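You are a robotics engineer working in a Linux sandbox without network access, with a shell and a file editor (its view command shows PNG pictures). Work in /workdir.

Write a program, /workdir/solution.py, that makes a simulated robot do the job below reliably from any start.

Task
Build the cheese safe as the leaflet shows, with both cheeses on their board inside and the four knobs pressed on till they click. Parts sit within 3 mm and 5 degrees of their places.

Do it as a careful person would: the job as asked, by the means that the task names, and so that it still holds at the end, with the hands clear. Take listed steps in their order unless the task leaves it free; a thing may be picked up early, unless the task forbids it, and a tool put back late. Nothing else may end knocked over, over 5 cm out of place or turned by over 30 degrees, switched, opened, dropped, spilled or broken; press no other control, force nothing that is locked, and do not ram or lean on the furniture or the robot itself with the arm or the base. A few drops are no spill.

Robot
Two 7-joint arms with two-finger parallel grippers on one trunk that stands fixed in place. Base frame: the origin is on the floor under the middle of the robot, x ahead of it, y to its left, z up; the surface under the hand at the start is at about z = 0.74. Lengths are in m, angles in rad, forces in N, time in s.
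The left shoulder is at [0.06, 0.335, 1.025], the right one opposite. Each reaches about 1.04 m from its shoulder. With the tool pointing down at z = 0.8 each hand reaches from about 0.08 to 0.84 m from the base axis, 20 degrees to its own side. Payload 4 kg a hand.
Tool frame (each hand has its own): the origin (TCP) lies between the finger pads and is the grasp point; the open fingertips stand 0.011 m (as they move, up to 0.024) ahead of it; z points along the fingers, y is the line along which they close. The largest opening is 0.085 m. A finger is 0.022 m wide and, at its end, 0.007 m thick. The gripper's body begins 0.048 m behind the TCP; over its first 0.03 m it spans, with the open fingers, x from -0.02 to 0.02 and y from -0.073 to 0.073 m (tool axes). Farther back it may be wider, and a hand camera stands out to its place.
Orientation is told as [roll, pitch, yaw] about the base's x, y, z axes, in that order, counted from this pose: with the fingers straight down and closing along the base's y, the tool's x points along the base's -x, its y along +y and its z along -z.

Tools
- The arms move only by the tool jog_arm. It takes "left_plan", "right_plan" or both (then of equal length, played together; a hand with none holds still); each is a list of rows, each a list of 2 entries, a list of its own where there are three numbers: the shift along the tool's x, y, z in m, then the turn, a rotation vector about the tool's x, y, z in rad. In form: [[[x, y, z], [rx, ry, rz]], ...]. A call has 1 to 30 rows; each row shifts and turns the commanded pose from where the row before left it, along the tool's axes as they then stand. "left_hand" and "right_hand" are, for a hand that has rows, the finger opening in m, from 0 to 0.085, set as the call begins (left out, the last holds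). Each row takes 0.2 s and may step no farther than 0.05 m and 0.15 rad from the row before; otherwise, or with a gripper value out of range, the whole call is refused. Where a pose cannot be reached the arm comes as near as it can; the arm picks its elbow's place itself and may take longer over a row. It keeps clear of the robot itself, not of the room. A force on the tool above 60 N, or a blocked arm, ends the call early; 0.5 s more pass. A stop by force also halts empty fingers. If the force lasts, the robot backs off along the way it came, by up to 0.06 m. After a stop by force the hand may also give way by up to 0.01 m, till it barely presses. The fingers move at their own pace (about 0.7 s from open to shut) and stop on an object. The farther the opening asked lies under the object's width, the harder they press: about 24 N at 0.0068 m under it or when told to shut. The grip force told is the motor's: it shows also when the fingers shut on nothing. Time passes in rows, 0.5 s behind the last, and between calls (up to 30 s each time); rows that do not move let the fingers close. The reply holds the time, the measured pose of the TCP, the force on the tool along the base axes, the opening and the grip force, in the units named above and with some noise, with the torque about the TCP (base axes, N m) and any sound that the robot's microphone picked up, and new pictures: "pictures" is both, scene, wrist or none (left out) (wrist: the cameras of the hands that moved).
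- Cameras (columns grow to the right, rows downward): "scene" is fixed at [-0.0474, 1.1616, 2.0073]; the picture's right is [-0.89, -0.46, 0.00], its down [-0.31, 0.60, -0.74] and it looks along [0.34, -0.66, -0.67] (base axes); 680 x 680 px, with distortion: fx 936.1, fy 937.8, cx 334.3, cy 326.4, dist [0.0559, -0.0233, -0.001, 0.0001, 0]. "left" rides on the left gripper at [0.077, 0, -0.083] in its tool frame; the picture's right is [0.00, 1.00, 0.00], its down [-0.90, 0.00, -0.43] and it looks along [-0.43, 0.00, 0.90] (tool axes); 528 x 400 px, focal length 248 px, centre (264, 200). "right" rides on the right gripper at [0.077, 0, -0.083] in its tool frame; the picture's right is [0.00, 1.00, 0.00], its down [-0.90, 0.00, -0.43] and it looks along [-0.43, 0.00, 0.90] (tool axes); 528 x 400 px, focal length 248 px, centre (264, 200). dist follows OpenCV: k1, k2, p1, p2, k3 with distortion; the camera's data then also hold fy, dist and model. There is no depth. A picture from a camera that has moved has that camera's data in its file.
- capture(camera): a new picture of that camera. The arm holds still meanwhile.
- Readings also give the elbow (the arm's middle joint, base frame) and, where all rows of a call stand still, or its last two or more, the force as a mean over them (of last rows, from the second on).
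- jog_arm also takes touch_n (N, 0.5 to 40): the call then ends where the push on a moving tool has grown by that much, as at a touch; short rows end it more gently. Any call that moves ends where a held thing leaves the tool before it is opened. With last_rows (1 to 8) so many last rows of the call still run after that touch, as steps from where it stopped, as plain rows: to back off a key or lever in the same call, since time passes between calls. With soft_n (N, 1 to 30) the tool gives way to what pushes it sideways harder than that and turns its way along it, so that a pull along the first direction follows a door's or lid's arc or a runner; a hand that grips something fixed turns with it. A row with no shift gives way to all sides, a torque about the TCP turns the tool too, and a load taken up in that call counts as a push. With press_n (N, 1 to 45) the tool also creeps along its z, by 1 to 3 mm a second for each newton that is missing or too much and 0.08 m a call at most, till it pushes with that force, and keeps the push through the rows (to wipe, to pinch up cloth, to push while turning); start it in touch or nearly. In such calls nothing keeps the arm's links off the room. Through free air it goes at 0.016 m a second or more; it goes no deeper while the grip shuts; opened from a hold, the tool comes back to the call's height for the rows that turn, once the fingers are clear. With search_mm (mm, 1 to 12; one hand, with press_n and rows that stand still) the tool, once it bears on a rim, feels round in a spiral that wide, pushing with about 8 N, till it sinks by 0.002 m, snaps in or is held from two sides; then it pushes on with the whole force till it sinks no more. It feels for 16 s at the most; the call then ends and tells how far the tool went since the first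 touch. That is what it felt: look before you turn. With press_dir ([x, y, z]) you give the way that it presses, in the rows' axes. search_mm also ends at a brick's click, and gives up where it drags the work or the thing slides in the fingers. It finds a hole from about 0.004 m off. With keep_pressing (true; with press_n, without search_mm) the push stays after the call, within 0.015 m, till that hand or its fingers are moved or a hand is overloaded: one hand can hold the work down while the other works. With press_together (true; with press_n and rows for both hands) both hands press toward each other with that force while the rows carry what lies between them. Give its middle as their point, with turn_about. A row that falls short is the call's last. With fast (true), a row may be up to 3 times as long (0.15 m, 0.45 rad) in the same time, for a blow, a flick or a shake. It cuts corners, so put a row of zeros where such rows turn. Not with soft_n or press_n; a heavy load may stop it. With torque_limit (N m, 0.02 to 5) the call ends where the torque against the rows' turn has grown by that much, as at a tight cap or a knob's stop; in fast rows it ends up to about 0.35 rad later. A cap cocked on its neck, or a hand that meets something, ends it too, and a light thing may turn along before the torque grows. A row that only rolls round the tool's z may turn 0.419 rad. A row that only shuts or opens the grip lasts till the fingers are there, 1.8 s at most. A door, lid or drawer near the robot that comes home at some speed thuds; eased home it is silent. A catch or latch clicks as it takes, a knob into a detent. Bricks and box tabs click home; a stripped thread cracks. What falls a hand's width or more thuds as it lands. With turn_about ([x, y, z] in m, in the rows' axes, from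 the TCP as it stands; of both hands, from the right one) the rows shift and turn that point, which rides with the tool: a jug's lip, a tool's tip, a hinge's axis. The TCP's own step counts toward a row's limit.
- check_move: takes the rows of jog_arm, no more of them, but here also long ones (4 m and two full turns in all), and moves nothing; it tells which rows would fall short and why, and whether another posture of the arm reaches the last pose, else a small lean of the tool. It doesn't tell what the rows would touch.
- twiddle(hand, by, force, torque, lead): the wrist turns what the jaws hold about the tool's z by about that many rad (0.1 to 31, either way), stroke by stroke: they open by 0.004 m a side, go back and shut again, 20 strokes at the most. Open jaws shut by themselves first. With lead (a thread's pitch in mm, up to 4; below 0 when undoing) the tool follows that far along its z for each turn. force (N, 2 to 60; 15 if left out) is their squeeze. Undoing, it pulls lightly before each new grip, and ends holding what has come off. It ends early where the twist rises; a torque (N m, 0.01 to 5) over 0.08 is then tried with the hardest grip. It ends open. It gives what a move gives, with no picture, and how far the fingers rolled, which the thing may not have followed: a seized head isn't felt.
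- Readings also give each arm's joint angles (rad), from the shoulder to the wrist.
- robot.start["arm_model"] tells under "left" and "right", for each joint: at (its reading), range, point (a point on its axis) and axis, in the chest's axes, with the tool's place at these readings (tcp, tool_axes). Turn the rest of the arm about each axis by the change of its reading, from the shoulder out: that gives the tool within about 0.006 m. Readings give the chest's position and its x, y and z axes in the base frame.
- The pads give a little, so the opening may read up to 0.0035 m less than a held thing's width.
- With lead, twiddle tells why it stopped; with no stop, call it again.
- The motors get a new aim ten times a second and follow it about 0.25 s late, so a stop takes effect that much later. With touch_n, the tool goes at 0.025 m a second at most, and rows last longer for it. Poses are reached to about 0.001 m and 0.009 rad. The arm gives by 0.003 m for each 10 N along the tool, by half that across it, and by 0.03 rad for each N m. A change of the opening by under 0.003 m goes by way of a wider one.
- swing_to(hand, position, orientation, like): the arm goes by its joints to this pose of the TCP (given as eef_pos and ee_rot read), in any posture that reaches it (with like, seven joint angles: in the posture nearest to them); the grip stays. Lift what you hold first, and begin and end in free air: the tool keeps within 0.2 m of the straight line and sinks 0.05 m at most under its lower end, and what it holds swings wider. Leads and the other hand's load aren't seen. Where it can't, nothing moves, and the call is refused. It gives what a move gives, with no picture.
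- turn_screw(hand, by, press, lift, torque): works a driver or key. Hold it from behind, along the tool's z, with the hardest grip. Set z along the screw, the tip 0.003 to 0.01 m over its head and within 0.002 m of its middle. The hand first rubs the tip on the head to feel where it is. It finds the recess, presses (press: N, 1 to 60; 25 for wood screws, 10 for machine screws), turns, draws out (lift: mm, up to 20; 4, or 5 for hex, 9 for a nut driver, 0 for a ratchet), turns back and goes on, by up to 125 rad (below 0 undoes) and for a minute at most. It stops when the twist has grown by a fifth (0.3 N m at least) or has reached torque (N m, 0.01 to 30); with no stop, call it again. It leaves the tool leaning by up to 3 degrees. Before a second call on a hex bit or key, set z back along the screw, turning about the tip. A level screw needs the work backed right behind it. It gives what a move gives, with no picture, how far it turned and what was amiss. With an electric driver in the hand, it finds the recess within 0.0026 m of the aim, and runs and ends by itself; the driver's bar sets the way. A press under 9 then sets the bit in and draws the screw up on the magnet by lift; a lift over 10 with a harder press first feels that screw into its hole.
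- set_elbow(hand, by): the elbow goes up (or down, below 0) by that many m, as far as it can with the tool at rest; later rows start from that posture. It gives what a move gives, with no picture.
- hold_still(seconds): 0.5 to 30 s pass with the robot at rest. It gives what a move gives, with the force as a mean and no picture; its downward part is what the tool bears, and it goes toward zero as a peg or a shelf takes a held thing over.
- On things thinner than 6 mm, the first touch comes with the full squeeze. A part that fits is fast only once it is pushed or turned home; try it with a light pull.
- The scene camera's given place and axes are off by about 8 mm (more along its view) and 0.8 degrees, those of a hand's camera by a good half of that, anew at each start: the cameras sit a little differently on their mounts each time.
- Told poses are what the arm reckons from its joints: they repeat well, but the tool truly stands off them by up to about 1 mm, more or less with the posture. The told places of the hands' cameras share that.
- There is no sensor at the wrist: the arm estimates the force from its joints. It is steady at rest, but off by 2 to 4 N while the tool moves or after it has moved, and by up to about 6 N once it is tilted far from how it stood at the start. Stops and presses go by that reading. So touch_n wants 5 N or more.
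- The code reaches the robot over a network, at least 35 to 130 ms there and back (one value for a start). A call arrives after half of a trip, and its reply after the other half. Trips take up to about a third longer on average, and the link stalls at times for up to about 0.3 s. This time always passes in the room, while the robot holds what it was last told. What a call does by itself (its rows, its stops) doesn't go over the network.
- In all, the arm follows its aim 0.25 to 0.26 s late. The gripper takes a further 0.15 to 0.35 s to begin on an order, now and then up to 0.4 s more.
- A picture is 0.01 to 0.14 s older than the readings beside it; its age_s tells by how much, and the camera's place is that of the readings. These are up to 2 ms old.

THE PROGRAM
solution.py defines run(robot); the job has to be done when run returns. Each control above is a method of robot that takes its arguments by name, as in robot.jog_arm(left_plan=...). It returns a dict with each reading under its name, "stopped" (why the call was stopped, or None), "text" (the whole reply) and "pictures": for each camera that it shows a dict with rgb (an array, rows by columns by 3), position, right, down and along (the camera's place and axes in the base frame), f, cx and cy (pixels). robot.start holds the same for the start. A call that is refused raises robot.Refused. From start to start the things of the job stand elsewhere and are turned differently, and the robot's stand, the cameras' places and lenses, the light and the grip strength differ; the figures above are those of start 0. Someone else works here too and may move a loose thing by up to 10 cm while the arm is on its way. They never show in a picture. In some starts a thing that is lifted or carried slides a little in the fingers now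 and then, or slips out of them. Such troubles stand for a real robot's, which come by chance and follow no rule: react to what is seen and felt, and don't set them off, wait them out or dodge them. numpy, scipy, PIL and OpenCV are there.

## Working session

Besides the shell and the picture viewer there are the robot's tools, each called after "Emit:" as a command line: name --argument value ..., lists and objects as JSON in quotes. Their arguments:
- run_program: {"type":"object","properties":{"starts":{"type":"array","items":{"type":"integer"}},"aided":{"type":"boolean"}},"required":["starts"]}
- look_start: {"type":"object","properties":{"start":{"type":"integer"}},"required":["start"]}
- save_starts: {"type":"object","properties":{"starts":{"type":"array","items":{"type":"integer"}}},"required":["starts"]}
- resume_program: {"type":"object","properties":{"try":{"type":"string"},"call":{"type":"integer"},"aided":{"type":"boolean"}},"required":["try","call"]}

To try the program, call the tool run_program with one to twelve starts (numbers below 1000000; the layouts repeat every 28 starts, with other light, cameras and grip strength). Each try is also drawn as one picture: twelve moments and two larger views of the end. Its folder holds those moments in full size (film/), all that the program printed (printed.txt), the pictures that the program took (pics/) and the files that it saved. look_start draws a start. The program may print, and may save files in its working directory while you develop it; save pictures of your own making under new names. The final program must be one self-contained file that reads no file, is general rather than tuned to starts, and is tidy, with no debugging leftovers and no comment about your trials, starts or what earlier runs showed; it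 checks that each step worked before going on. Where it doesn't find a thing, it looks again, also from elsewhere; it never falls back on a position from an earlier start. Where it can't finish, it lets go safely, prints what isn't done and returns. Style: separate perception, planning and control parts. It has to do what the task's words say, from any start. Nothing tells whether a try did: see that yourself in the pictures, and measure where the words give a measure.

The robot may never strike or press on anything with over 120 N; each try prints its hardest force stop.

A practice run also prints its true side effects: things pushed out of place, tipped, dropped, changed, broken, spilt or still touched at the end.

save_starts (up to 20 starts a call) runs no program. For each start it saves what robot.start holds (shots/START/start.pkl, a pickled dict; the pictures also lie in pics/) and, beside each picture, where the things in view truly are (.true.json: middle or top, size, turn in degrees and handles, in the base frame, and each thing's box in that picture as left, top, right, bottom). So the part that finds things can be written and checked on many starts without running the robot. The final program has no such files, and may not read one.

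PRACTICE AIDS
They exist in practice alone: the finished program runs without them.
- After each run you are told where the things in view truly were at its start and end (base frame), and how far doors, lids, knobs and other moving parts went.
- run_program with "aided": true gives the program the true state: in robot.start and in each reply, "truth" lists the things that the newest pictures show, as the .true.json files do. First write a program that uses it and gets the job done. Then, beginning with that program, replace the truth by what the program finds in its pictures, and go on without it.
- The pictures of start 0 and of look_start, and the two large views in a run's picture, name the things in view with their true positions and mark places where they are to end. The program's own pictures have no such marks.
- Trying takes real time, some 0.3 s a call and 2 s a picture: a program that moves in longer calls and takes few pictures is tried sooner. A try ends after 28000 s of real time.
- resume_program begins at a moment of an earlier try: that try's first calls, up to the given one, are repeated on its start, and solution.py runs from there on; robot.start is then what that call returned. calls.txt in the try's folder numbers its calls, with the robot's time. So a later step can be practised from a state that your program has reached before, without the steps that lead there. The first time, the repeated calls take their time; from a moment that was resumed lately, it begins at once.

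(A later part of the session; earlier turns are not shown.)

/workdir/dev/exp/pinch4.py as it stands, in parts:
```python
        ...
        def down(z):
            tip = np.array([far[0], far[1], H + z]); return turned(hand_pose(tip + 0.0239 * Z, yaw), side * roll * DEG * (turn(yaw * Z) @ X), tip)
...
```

```bash
cd /workdir/dev; ls; wc -l src/*; diff -r src src_v9 | head -300
```

```text
__pycache__
a.png
b.png
build.sh
c2.py
cal0.pkl
colours.py
d1.py
d2.py
d3.py
e1.py
ed.py
exp
f1.py
f10.py
f11.py
f2.py
f3.py
f4.py
f5.py
f6.py
f7.py
f8.py
f9.py
fitdev.py
g1.py
h1.py
h2.py
h3.py
h4.py
hs.py
ins.sh
k1.py
k2.py
kn.py
layouts.png
layouts.py
lib.py
lint.py
m1.py
m2.py
m3.py
m4.py
m5.py
p1.py
pin.py
plot_layouts.py
q1.py
q2.py
r1.py
r2.py
r3.py
r4.py
r5.py
reach.py
sf.py
sheet0.png
sheet12.png
sheet18.png
sheet24.png
sheet6.png
slips.py
src
src_v2
src_v3
src_v4
src_v4b
src_v5
src_v6
src_v7
src_v8
src_v9
t1.py
t2.py
t3.py
t4.py
t5.py
t_c.py
t_k.py
t_o.py
t_sw.py
t_v.py
trace.py
util.py
v1_dev.py
x.py
    33 src/00_head.py
   127 src/10_geometry.py
   262 src/20_shapes.py
   744 src/30_perception.py
    93 src/40_linkage.py
   625 src/45_planner.py
   119 src/50_control.py
   604 src/60_job.py
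  2607 total
diff -r src/00_head.py src_v9/00_head.py
8a9
> from collections import Counter
diff -r src/20_shapes.py src_v9/20_shapes.py
62c62
<     A reversible thing is much the same when it is upside down; a slender one doesn't stand by itself.
---
>     A reversible thing is the same when it is flipped upside down; a slender one doesn't stand by itself.
152,154c152
< CHEESE = Shape(lathe=("white", arc(19.5, 12, 2.8, 12, -90, 0), arc(18.3, 12, 4, 17.7, 0, 90)),
<                symmetry=0, reversible=True)
< CHEESE_ON_SIDE = turn(106 * DEG * X)
---
> CHEESE = Shape(lathe=("white", arc(18.4, 14.8, 3.9, 14.8, -90, 90)), symmetry=0, reversible=True)
diff -r src/30_perception.py src_v9/30_perception.py
575,581d574
<     def face_top(self, cheese, view):
<         """Turns the model of a standing cheese over if a close view shows its foot, the wider face, uppermost."""
<         places = cheese.pose, cheese.pose @ CHEESE.flip
<         top, foot = (self.support_at(cheese, place, [view], UNMOVED) for place in places)
<         if foot > max(top + 0.07, LIKELY):
<             cheese.pose, cheese.holder, cheese.fallen, cheese.fumbles = places[1], None, True, 1
< 
642c635
<     def support_at(self, part, place, views, slack=SEATED):
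---
>     def support_at(self, part, place, views):
644c637
<         return fit([Thing(part.name, part.shape, place)], views, self.besides(part), place, slack).merit
---
>         return fit([Thing(part.name, part.shape, place)], views, self.besides(part), place, SEATED).merit
699c692
<         A faint sighting will do where other views have shown the same. A cheese on its side leans toward its top.
---
>         A faint sighting will do where other views have shown the same.
715,716c708
<         rise = best.pose[2, 2] * (-1 if part.shape is CHEESE and abs(best.pose[2, 2]) < 0.5 else 1)
<         part.pose = best.pose @ part.shape.flip if part.shape.reversible and rise < 0 else best.pose
---
>         part.pose = best.pose @ part.shape.flip if part.shape.reversible and best.pose[2, 2] < 0 else best.pose
diff -r src/45_planner.py src_v9/45_planner.py
75c75
<             return replace(self, spare=13).spread(self.heights, np.r_[-40:66:5, 70:175:10], 4.5) + self.grips
---
>             return replace(self, spare=13).spread(self.heights, np.r_[-40:66:5, 70:135:10], 4.5) + self.grips
115d114
<     tries: int = 0
506,509c505,506
<         stages, halfway = [(np.eye(4), 0)] if relays > 0 and not racked else [], [thing.pose]
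<         if thing.shape is CHEESE and tilt_of(thing.pose) > 150 * DEG:
<             halfway = [pose(rotation=CHEESE_ON_SIDE) @ upright(yaw=quarter * np.pi / 2) for quarter in range(4)]
<         for attitude, rest in stages + [(attitude, 1) for attitude in halfway if relays > 1 and thing.fallen]:
---
>         stages = [(np.eye(4), 0)] if relays > 0 and not racked else []
>         for attitude, rest in stages + ([(thing.pose, 1)] if relays > 1 and thing.fallen else []):
518,521c515
<         """The first move for a thing that lies about, whichever way up it is best regarded; or None.
< 
<         A cheese is left upside down only where it can't be turned over.
<         """
---
>         """The first move for a thing that lies about, whichever way up it is best regarded; or None."""
527,528d520
<             if plans and thing.shape is CHEESE:
<                 break
diff -r src/60_job.py src_v9/60_job.py
181c181
<         def check(close):
---
>         def check(leeway, grooves=False):
184c184
<             if thing.shape is POST and not close:
---
>             if grooves:
186,188c186
<             if thing.shape is CHEESE and close and not (thing.fallen or thing.fumbles):
<                 self.bench.face_top(thing, arm.view)
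<             if np.greater(gap(planned, grasp()), ((4 if close else 12) * MM, 20 * DEG)).any():
---
>             if np.greater(gap(planned, grasp()), (leeway, 20 * DEG)).any():
194c192
<         check(close=False)
---
>         check(12 * MM, thing.shape is POST)
197c195
<             check(close=True)
---
>             check(4 * MM)
557,560c555
<         """Notes which seats hold their parts, after things have been found anew.
< 
<         Where a part has been put in again and again, and still seems a little off, the pictures are trusted less.
<         """
---
>         """Notes which seats hold their parts, after things have been found anew."""
571,572c566,567
<             fast, leeway = seat.clicked or seat.name != "knob", np.interp(seat.tries, (1, 4), (3.5, 5)) * MM
<             seat.done = bool(seat.part and seat.holds(seat.part, leeway, 6 * DEG) and fast)
---
>             fast = seat.clicked or seat.name != "knob"
>             seat.done = bool(seat.part and seat.holds(seat.part, 3.5 * MM, 6 * DEG) and fast)
576c571
<         self.seats = leaflet_seats(self.bench.named("base")[0])
---
>         self.seats, tries = leaflet_seats(self.bench.named("base")[0]), Counter()
579,580c574,575
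<             seat.tries += 1
<             if seat.tries > self.TRIES:
---
>             tries[seat] += 1
>             if tries[seat] > self.TRIES:
589c584
<                 if seat.tries % 4 == 0:
---
>                 if tries[seat] % 4 == 0:
```

```bash
cd /workdir/dev; cat build.sh; cat lint.py | head -60; cat trace.py
```

```text
#!/bin/bash
# build.sh            -> dev build with tracing;  build.sh RUN UPTO -> dev build that replays;  build.sh final
cd /workdir
cat dev/src/*.py > solution.py
if [ "$1" != final ]; then
  R=""; while [ -n "$1" ]; do R="$R('$1', $2), "; shift 2; done; echo "_RESUME = [$R]" >> solution.py
  echo "_FAULTS = ${FAULTS:-{\}}" >> solution.py
  cat dev/trace.py >> solution.py
fi
python -c "import ast;ast.parse(open('solution.py').read())" && wc -l solution.py
import ast,glob,collections,builtins
s=''.join(open(f).read() for f in sorted(glob.glob('/workdir/dev/src/*.py')));t=ast.parse(s)
use=collections.Counter();defs=[]
for n in ast.walk(t):
    if isinstance(n,ast.Name) and isinstance(n.ctx,ast.Load): use[n.id]+=1
    if isinstance(n,ast.Attribute) and isinstance(n.ctx,ast.Load): use[n.attr]+=1
    if isinstance(n,(ast.FunctionDef,ast.ClassDef)): defs.append(n.name)
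    if isinstance(n,ast.Name) and isinstance(n.ctx,ast.Store): defs.append(n.id)
    if isinstance(n,ast.Attribute) and isinstance(n.ctx,ast.Store): defs.append(n.attr)
    if isinstance(n,ast.alias): defs.append((n.asname or n.name))
    if isinstance(n,ast.arg): defs.append(n.arg)
print('unused',sorted({d for d in defs if not use[d]}))
print('undefined',{n.id for n in ast.walk(t) if isinstance(n,ast.Name) and n.id not in defs and not hasattr(builtins,n.id)}-{'refusal','mishap','trouble'})
for f in ast.walk(t):
    if isinstance(f,ast.FunctionDef):
        ld={n.id for n in ast.walk(f) if isinstance(n,ast.Name) and isinstance(n.ctx,ast.Load)}
        st={n.id for n in ast.walk(f) if isinstance(n,ast.Name) and isinstance(n.ctx,ast.Store)}|{a.arg for a in f.args.args}
        if st-ld-{'_','self'}: print(f.name,st-ld-{'_','self'})


# ---- dev only: logging and replay ----
from collections import Counter
import pickle as _pickle, os as _os, time as _time, traceback as _traceback
_NOTES = []; _FITS = []; _STATE = {'n': 0}
class _Trace:
    def __init__(s, robot, replay=None, upto=0):
        s._r = robot; s.Refused = robot.Refused; s.log = []; s.pre = []
        s.start = robot.start
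        if replay:
            import sys; sys.path.insert(0, '/workdir/dev')
            from util import load_log
            old = load_log(replay); s.start = old[0][2]; s.pre = [e for e in old[1:] if e[3] <= upto]
        s.n = 0; s.log.append(('start', {}, s._slim(s.start), 0))
    def _slim(s, o):
        if not isinstance(o, dict): return o
        o = dict(o)
        if o.get('pictures'):
            o['pictures'] = {k: {**{a: b for a, b in p.items() if a != 'rgb'}, 'png': cv2.imencode('.png', p['rgb'])[1]} for k, p in o['pictures'].items()}
        return o
    def __getattr__(s, name):
        def call(**kw):
            s.n += 1; _STATE['n'] = s.n
            if s.pre:
                e = s.pre.pop(0); assert e[0] == name, (e[0], name, s.n); o = e[2]
                if isinstance(o, str): s.log.append((name, kw, o, s.n)); raise s.Refused(o)
            else:
                try: o = getattr(s._r, name)(**kw)
                except s.Refused as error:
                    s.log.append((name, kw, str(error), s.n)); _NOTES.append(f'{s.n} REFUSED {error}'); raise
            s.log.append((name, kw, s._slim(o), s.n))
            side = kw.get('hand') or ('left' if 'left_plan' in kw else 'right')
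            extra = {k: v for k, v in kw.items() if not k.endswith('_plan') and k not in ('hand', 'position', 'orientation', 'like', 'press_dir')}
            known = ('time', 'left_', 'right_', 'chest ', 'picture', 'left joints', 'right joints', 'stopped')
            text = [l for l in o['text'].split('\n') if l and not l.startswith(known)]
            _NOTES.append(f"{s.n} {name[:3]} {side[0]} t{o['time']:.0f} r{len(kw.get(side + '_plan', ()))} p{o[side + '_eef_pos']} F{o[side + '_force']} w{o[side + '_width']} g{o[side + '_finger_force']} q3 {o[side + '_joint angles'][2]:.2f} "
                          + ' '.join(f'{k[-5:]}={v:.4g}' if not isinstance(v, str) else v for k, v in extra.items()) + f" {(o['stopped'] or '').replace('the force on the tool changed by as much as was asked', 'TOUCH').split('; the commanded')[0]} {text or ''}")
            if o.get('truth'): _STATE['truth'] = o['truth']
            if o.get('truth') and o.get('pictures') and o[side + '_finger_force'] > 1 and _STATE.get('held'):
                T = pose(o[side + '_eef_pos'], Rotation.from_euler('xyz', o[side + '_ee_rot']).as_matrix() @ np.diag([-1., 1, -1]))
                th = _STATE['held']; c = apply(T @ inverse(th.grip.tool), th.thing.shape.centre)
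                tr = o['truth']; tr = tr['things'] if isinstance(tr, dict) else tr
                m = [t for t in tr if th.thing.name.split()[-1] in t['name'].split()[-1:]]
                if m:
                    t = min(m, key=lambda t: np.linalg.norm(t['centre'] - c))
                    _NOTES.append(f"     TRUE {(T[:3, :3].T @ (t['centre'] - c) * 1e3).round()} tilt {t['tilt']}")
            return o
        return call
_fit = fit
def fit(things, views, others, frame, slack):
    f = _fit(things, views, others, frame, slack)
    if _STATE['n'] >= 19 and not _STATE.get('quiet'):
        pack = lambda ts: [(t.name, t.pose.copy()) for t in ts]
        if not any(slack is s for s in (SLID, SUNK, PIVOTED)):
            _FITS.append(dict(n=views[-1].n, ns=[v.n for v in views], things=pack(things), others=pack(others), frame=frame.copy(), slack=slack, change=f.change, support=f.support, mount=views[-1].camera.mount, told=views[-1].told))
            local = inverse(frame) @ f.change @ frame
            _NOTES.append(f"     fit {things[0].name}+{len(things) - 1} v{len(views)} {f.support:.2f}/{f.samples} d{(local[:3, 3] * 1e3).round(1)} r{(turn_vector(local[:3, :3]) * 1e3).round()}")
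    return f
def _wrap(cls, name):
    def deco(g):
        old = getattr(cls, name); setattr(cls, name, lambda s, *a, **k: g(old, s, *a, **k))
    return deco
@_wrap(View, '__init__')
def _(old, s, *a): old(s, *a); s.n = _STATE['n']
_print = print
def print(*a):
    _NOTES.append("MISHAP " + " ".join(map(str, a))); _print(_STATE["n"], *a)
def _grip(p): return f"{p.arm.side} pitch {np.arcsin(np.clip(p.grip.pads[2, 0], -1, 1)) / DEG:.0f} cost {p.cost:.2f}h{p.grip.pads[2, 3] * 1e3:.0f}"
@_wrap(Handler, 'bring')
def _(old, s, plan):
    _NOTES.append(f"PLAN {plan.thing.name} {_grip(plan)}")
    if plan.giver or plan.seat not in s.seats: _NOTES.append(f"VIA {plan.seat.carrier and plan.seat.carrier.name} {plan.seat.goal[:3, 3].round(3)} tilt {tilt_of(plan.seat.goal):.1f}" + (f" giver {_grip(plan.giver)} pinch {plan.giver.grip.outward} at {plan.meeting[:3, 3].round(2)}" if plan.giver else ""))
    return old(s, plan)
@_wrap(Handler, 'poke')
def _(old, s, pick, shift): _NOTES.append(f"VIA poke {pick.thing.name} {pick.arm.side} {shift.round(3)}"); return old(s, pick, shift)
@_wrap(Handler, 'slide')
def _(old, s, carrier, shift): _NOTES.append(f"VIA slide {carrier.name} {shift.round(3)}"); return old(s, carrier, shift)
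@_wrap(Handler, 'gripped')
def _(old, s, pick): _STATE['held'] = pick; return old(s, pick)
@_wrap(Handler, 'see_load')
def _(old, s):
    old(s); e = s.load.hold @ s.load.grip.pads; e = inverse(pads_in_tool(s.load.grip.width)) @ e
    _NOTES.append(f"     HOLD d{(e[:3, 3] / MM).round(1)} r{(turn_vector(e[:3, :3]) * 1e3).round()}")
@_wrap(Handler, 'lower')
def _(old, s, plan):
    old(s, plan); seat = plan.seat; s.carry(); _NOTES.append(f"INSERT {seat.name} off {((s.load.thing.centre - apply(seat.goal, s.load.thing.shape.centre)) / MM).round(1)}")
@_wrap(Bench, 'review')
def _(old, s, views, *a):
    _FITS.append(dict(n=-1, ns=[v.n for v in views], bench=[(t.name, t.pose.copy(), t.holder and s.things.index(t.holder), t.fallen, t.astray, [(h and s.things.index(h), p) for h, p in t.haunts]) for t in s.things], outline=s.outline, height=s.height, mounts=[v.camera.mount for v in views], balance=[v.camera.balance for v in views]))
    _STATE['quiet'] = True; r = old(s, views, *a); _STATE['quiet'] = False; return r
@_wrap(Bench, 'recover')
def _(old, s, part, views):
    r = old(s, part, views); _NOTES.append(f"FOUND {part.name} {r} {part.centre.round(3)} tilt {tilt_of(part.pose) / DEG:.0f} fallen {part.fallen} holder {part.holder and part.holder.name}"); return r
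# fault injection: _FAULTS maps "name count" to "drop" or "slide"
_COUNT = Counter()
@_wrap(Handler, 'take')
def _(old, s, pick):
    _COUNT[pick.thing.name] += 1; _STATE['fault'] = _FAULTS.get(f"{pick.thing.name} {_COUNT[pick.thing.name]}"); return old(s, pick)
@_wrap(Arm, 'shut')
def _(old, s):
    if _STATE.get('fault') != 'slide': return old(s)
    _STATE['fault'] = None; aim = s.aim; rng = np.random.default_rng(int(s.tool[0, 3] * 1e4))
    up, a = rng.uniform(6, 17) * MM, rng.uniform(-0.15, 0.15); _NOTES.append(f"FAULT slide {up / MM:.0f} {a:.2f}")
    s.follow(turned(shifted(aim, up * Z), a * aim[:3, 1], aim[:3, 3])); old(s); s.tool = aim
@_wrap(Worker, 'move')
def _(old, s, *path, **k):
    if not (s.load and _STATE.get('fault') == 'drop' and len(path) > 4): return old(s, *path, **k)
    _STATE['fault'] = None; rng = np.random.default_rng(int(s.arm.tool[0, 3] * 1e4)); cut = int(rng.uniform(0.05, 0.9) * len(path)); _NOTES.append(f"FAULT drop at {cut}/{len(path)}")
    s.arm.follow(*path[:cut + 1], pace=k.get('pace'), rest=0); s.arm.follow(*path[cut + 1:cut + 5], opening=s.load.grip.width + 0.02, pace=k.get('pace'), rest=1); s.arm.squeeze = 0; s.carry()
_run = run
def run(robot):
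    resume = ()
    if _RESUME:
        import sys; sys.path.insert(0, '/workdir/dev')
        from util import load_log
        def off(r):
            o = [e[2] for e in load_log(r[0]) if e[3] == r[1]][0]
            return sum(np.abs(np.subtract(o[k], robot.start[k])).sum() for k in ('left_joint angles', 'right_joint angles'))
        resume = min(_RESUME, key=off)
    t = _Trace(robot, *resume)
    if 'random' in _FAULTS:
        rng = np.random.default_rng(int(t.start['pictures']['left']['rgb'].sum())); drops, slides, *part = _FAULTS['random']
        keys = ['board 1', 'cheese 1', 'cheese 2', 'post 1', 'post 2', 'post 3', 'post 4', 'short panel 1', 'short panel 2', 'long panel 1', 'long panel 2', 'roof 1', 'knob 1', 'knob 2', 'knob 3', 'knob 4']
        for i, k in enumerate(rng.permutation(keys[slice(*part) if part else slice(None)])[:drops + slides]): _FAULTS[str(k)] = 'drop' if i < drops else 'slide'
        _NOTES.append(f'FAULTS {_FAULTS}')
    _STATE['t'] = t; t0 = _time.time(); c0 = _time.process_time()
    try: _run(t)
    except Exception: print(_traceback.format_exc()[-900:])
    finally:
        _pickle.dump(t.log, open('log.pkl', 'wb')); _pickle.dump(_FITS, open('fits.pkl', 'wb'))
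        open('notes.txt', 'w').write('\n'.join(_NOTES) + '\n')
        print('calls', t.n, 'real %.0f cpu %.0f' % (_time.time() - t0, _time.process_time() - c0))
```

```bash
cd /workdir/dev; python lint.py; awk 'length>120 {print FILENAME": "FNR}' src/*.py
sed -n 165,260p src/60_job.py
```

```text
unused ['_']
undefined set()
                side.told = inverse(found.change) @ side.told
                return [self.arm.view, side]
        return [self.arm.view]


class Handler(Worker):
    """Takes things up and puts them into seats."""

    def reach(self, pick):
        """Brings the open fingers round a thing."""
        arm, thing, grip = pick.arm, pick.thing, pick.grip
        way = lane(thing.pose @ grip.onset)

        def grasp(rise=0.0):
            return arm.linkage.eased(shifted(thing.pose @ grip.onset, rise * way))

        def check(close):
            planned = grasp()
            self.see(thing)
            if thing.shape is POST and not close:
                self.bench.face_grooves(thing, [arm.view])
            if thing.shape is CHEESE and close and not (thing.fallen or thing.fumbles):
                self.bench.face_top(thing, arm.view)
            if np.greater(gap(planned, grasp()), ((4 if close else 12) * MM, 20 * DEG)).any():
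                raise Mishap(f"the {thing.name} stands otherwise than was thought")

        above = np.max((thing.skin - (thing.pose @ grip.pads)[:3, 3]) @ way) + 35 * MM
        self.use(arm)
        self.travel(grasp(above), grip.opening)
        check(close=False)
        arm.follow(grasp(above - 20 * MM), rest=0)
        if arm.follow(grasp(), touch_n=10, look=True):
            check(close=True)
            if gap(arm.tool, grasp())[0] > 1.5 * MM:
                arm.follow(arm.corrected(grasp()))
        elif not thing.fallen or gap(arm.tool, grasp())[0] > 4 * MM:
            arm.follow(shifted(arm.aim, above * way))
            raise Mishap(f"the hand met something at the {thing.name}", thing)
        else:
            arm.follow(shifted(arm.aim, 1.5 * MM * way))

    def gripped(self, pick):
        """The load of a hand that has just shut: the pads have centred the thing and turned it square to them."""
        error = along_pads(inverse(pick.arm.tool) @ pick.thing.pose @ pick.grip.tool)
        return Load(pick.thing, error @ inverse(pick.grip.tool), pick.grip, pick.thing.pose)

    def take(self, pick):
        """Grips a thing and draws it out of its place."""
        arm, thing, grip = pick.arm, pick.thing, pick.grip
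        self.reach(pick)
        if grip.outward:
            arm.follow(arm.aim @ pose(13 * MM * Z), touch_n=5, rest=3)
            arm.follow(arm.aim @ pose(1.2 * MM * Z))
            for opening in (3.5 * MM, 0.3 * MM, -3 * MM):
                arm.follow(opening=grip.width + opening, rest=4)
        if thing.shape is CHEESE:
            arm.grip_gently(grip.width)
        else:
            arm.shut()
        if not arm.holds(grip.width):
            self.give_up(pick, f"the fingers missed the {thing.name}")
        load, low = self.gripped(pick), arm.tool
        arm.follow(arm.linkage.eased(shifted(arm.aim, Planner.DRAW * lane(arm.aim))), pace=0.008, rest=2)
        if not arm.holds(grip.width):
            self.give_up(pick, f"the {thing.name} slipped out")
        if gap(arm.tool, low)[0] < Planner.DRAW / 2:
            arm.follow(low, touch_n=8)
            self.give_up(pick, f"the {thing.name} can't be drawn out")
        thing.holder, thing.fumbles, thing.glimpses, self.load = None, 0, (), load

    def give_up(self, pick, reason):
        """Draws the fingers off a thing that they have failed to take; other grips are favoured from then on."""
        pick.grip.cost += 0.3
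        pick.thing.fumbles += 1
        pick.arm.open(pick.grip.opening)
        pick.arm.follow(pick.arm.linkage.eased(shifted(pick.arm.aim, 0.05 * lane(pick.arm.aim))))
        raise Mishap(reason, pick.thing)

    def see_load(self):
        """Measures how the thing sits in the hand."""
        self.carry()
        thing, _, grip, _ = self.load
        pads = self.arm.tool @ pads_in_tool(grip.width)
        if self.bench.track_held(thing, self.views(), pads, rolls=thing.shape is KNOB or grip.outward).bad:
            raise Mishap(f"the {thing.name} isn't to be made out in the hand")
        self.load = self.load._replace(hold=inverse(self.arm.tool) @ thing.pose)

    def hand_over(self, plan):
        """Passes the held thing to the other hand."""
        giver, taker, thing = self.arm, plan.arm, plan.thing
        self.travel(plan.meeting @ inverse(self.load.hold))
        self.see_load()
        self.move(plan.meeting @ inverse(self.load.hold), pace=0.01)
        taker.swing(thing.pose @ plan.grip.tool @ pose(-Planner.REACH_IN * Z))
        for back in (65 * MM, 0):
            target = thing.pose @ plan.grip.tool @ pose(-back * Z)
```

```bash
cd /workdir/dev; FAULTS='{"cheese 1":"drop","cheese 2":"drop"}' ./build.sh; cat ins.sh; cat q1.py
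```

```text
2742 solution.py
#!/bin/bash
# compact summary of insertions in runs
for d in "$@"; do echo "== $d"; python3 - "$d" <<'P'
import sys,re
out=[]
for l in open(f'/workdir/runs/{sys.argv[1]}/notes.txt'):
    l=l.rstrip()
    if l.startswith('PLAN'): w=l.split();out.append('\n'+w[1][:2]+' '+w[-5][0]+w[-3]+':')
    elif l.startswith('INSERT'):
        t=' '+re.sub(r'\s+',' ',l[l.index('['):])
        if out[-1]!=t: out.append(t)
    elif l.startswith('MISHAP'): out.append(' !'+l[7:70].replace('; looking again','').replace('; trying again','.'))
    elif l.startswith(('VIA','FOUND','FAULT')): out.append(' {'+re.sub(r'\s+',' ',l)+'}')
    else:
        m=re.search(r'F\[.*, (.*?)\] w',l)
        if 'ch_mm' in l: out.append(' S')
        if 'heard' in l: out.append(' <'+re.search(r"heard: ([^']*)",l).group(1)+'>'+l.split()[0])
print(''.join(out).replace('\n',' | '))
P
done
from util import *
import sys
L=load_log(sys.argv[1]);a,b=int(sys.argv[2]),int(sys.argv[3]);keys=sys.argv[4:]
for e in L:
    if a<=e[3]<=b and isinstance(e[2],dict) and e[2].get('truth') and e[2].get('pictures'):
        tr=e[2]['truth'];tr=tr['things'] if isinstance(tr,dict) else tr
        print(e[3],' | '.join(f"{t['name'].split()[0][:5]} {np.round(np.array(t['centre'])*1e3).astype(int).tolist()} y{t['yaw']:.0f} t{t['tilt']}" for t in tr if any(k in t['name'] for k in keys)))
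```

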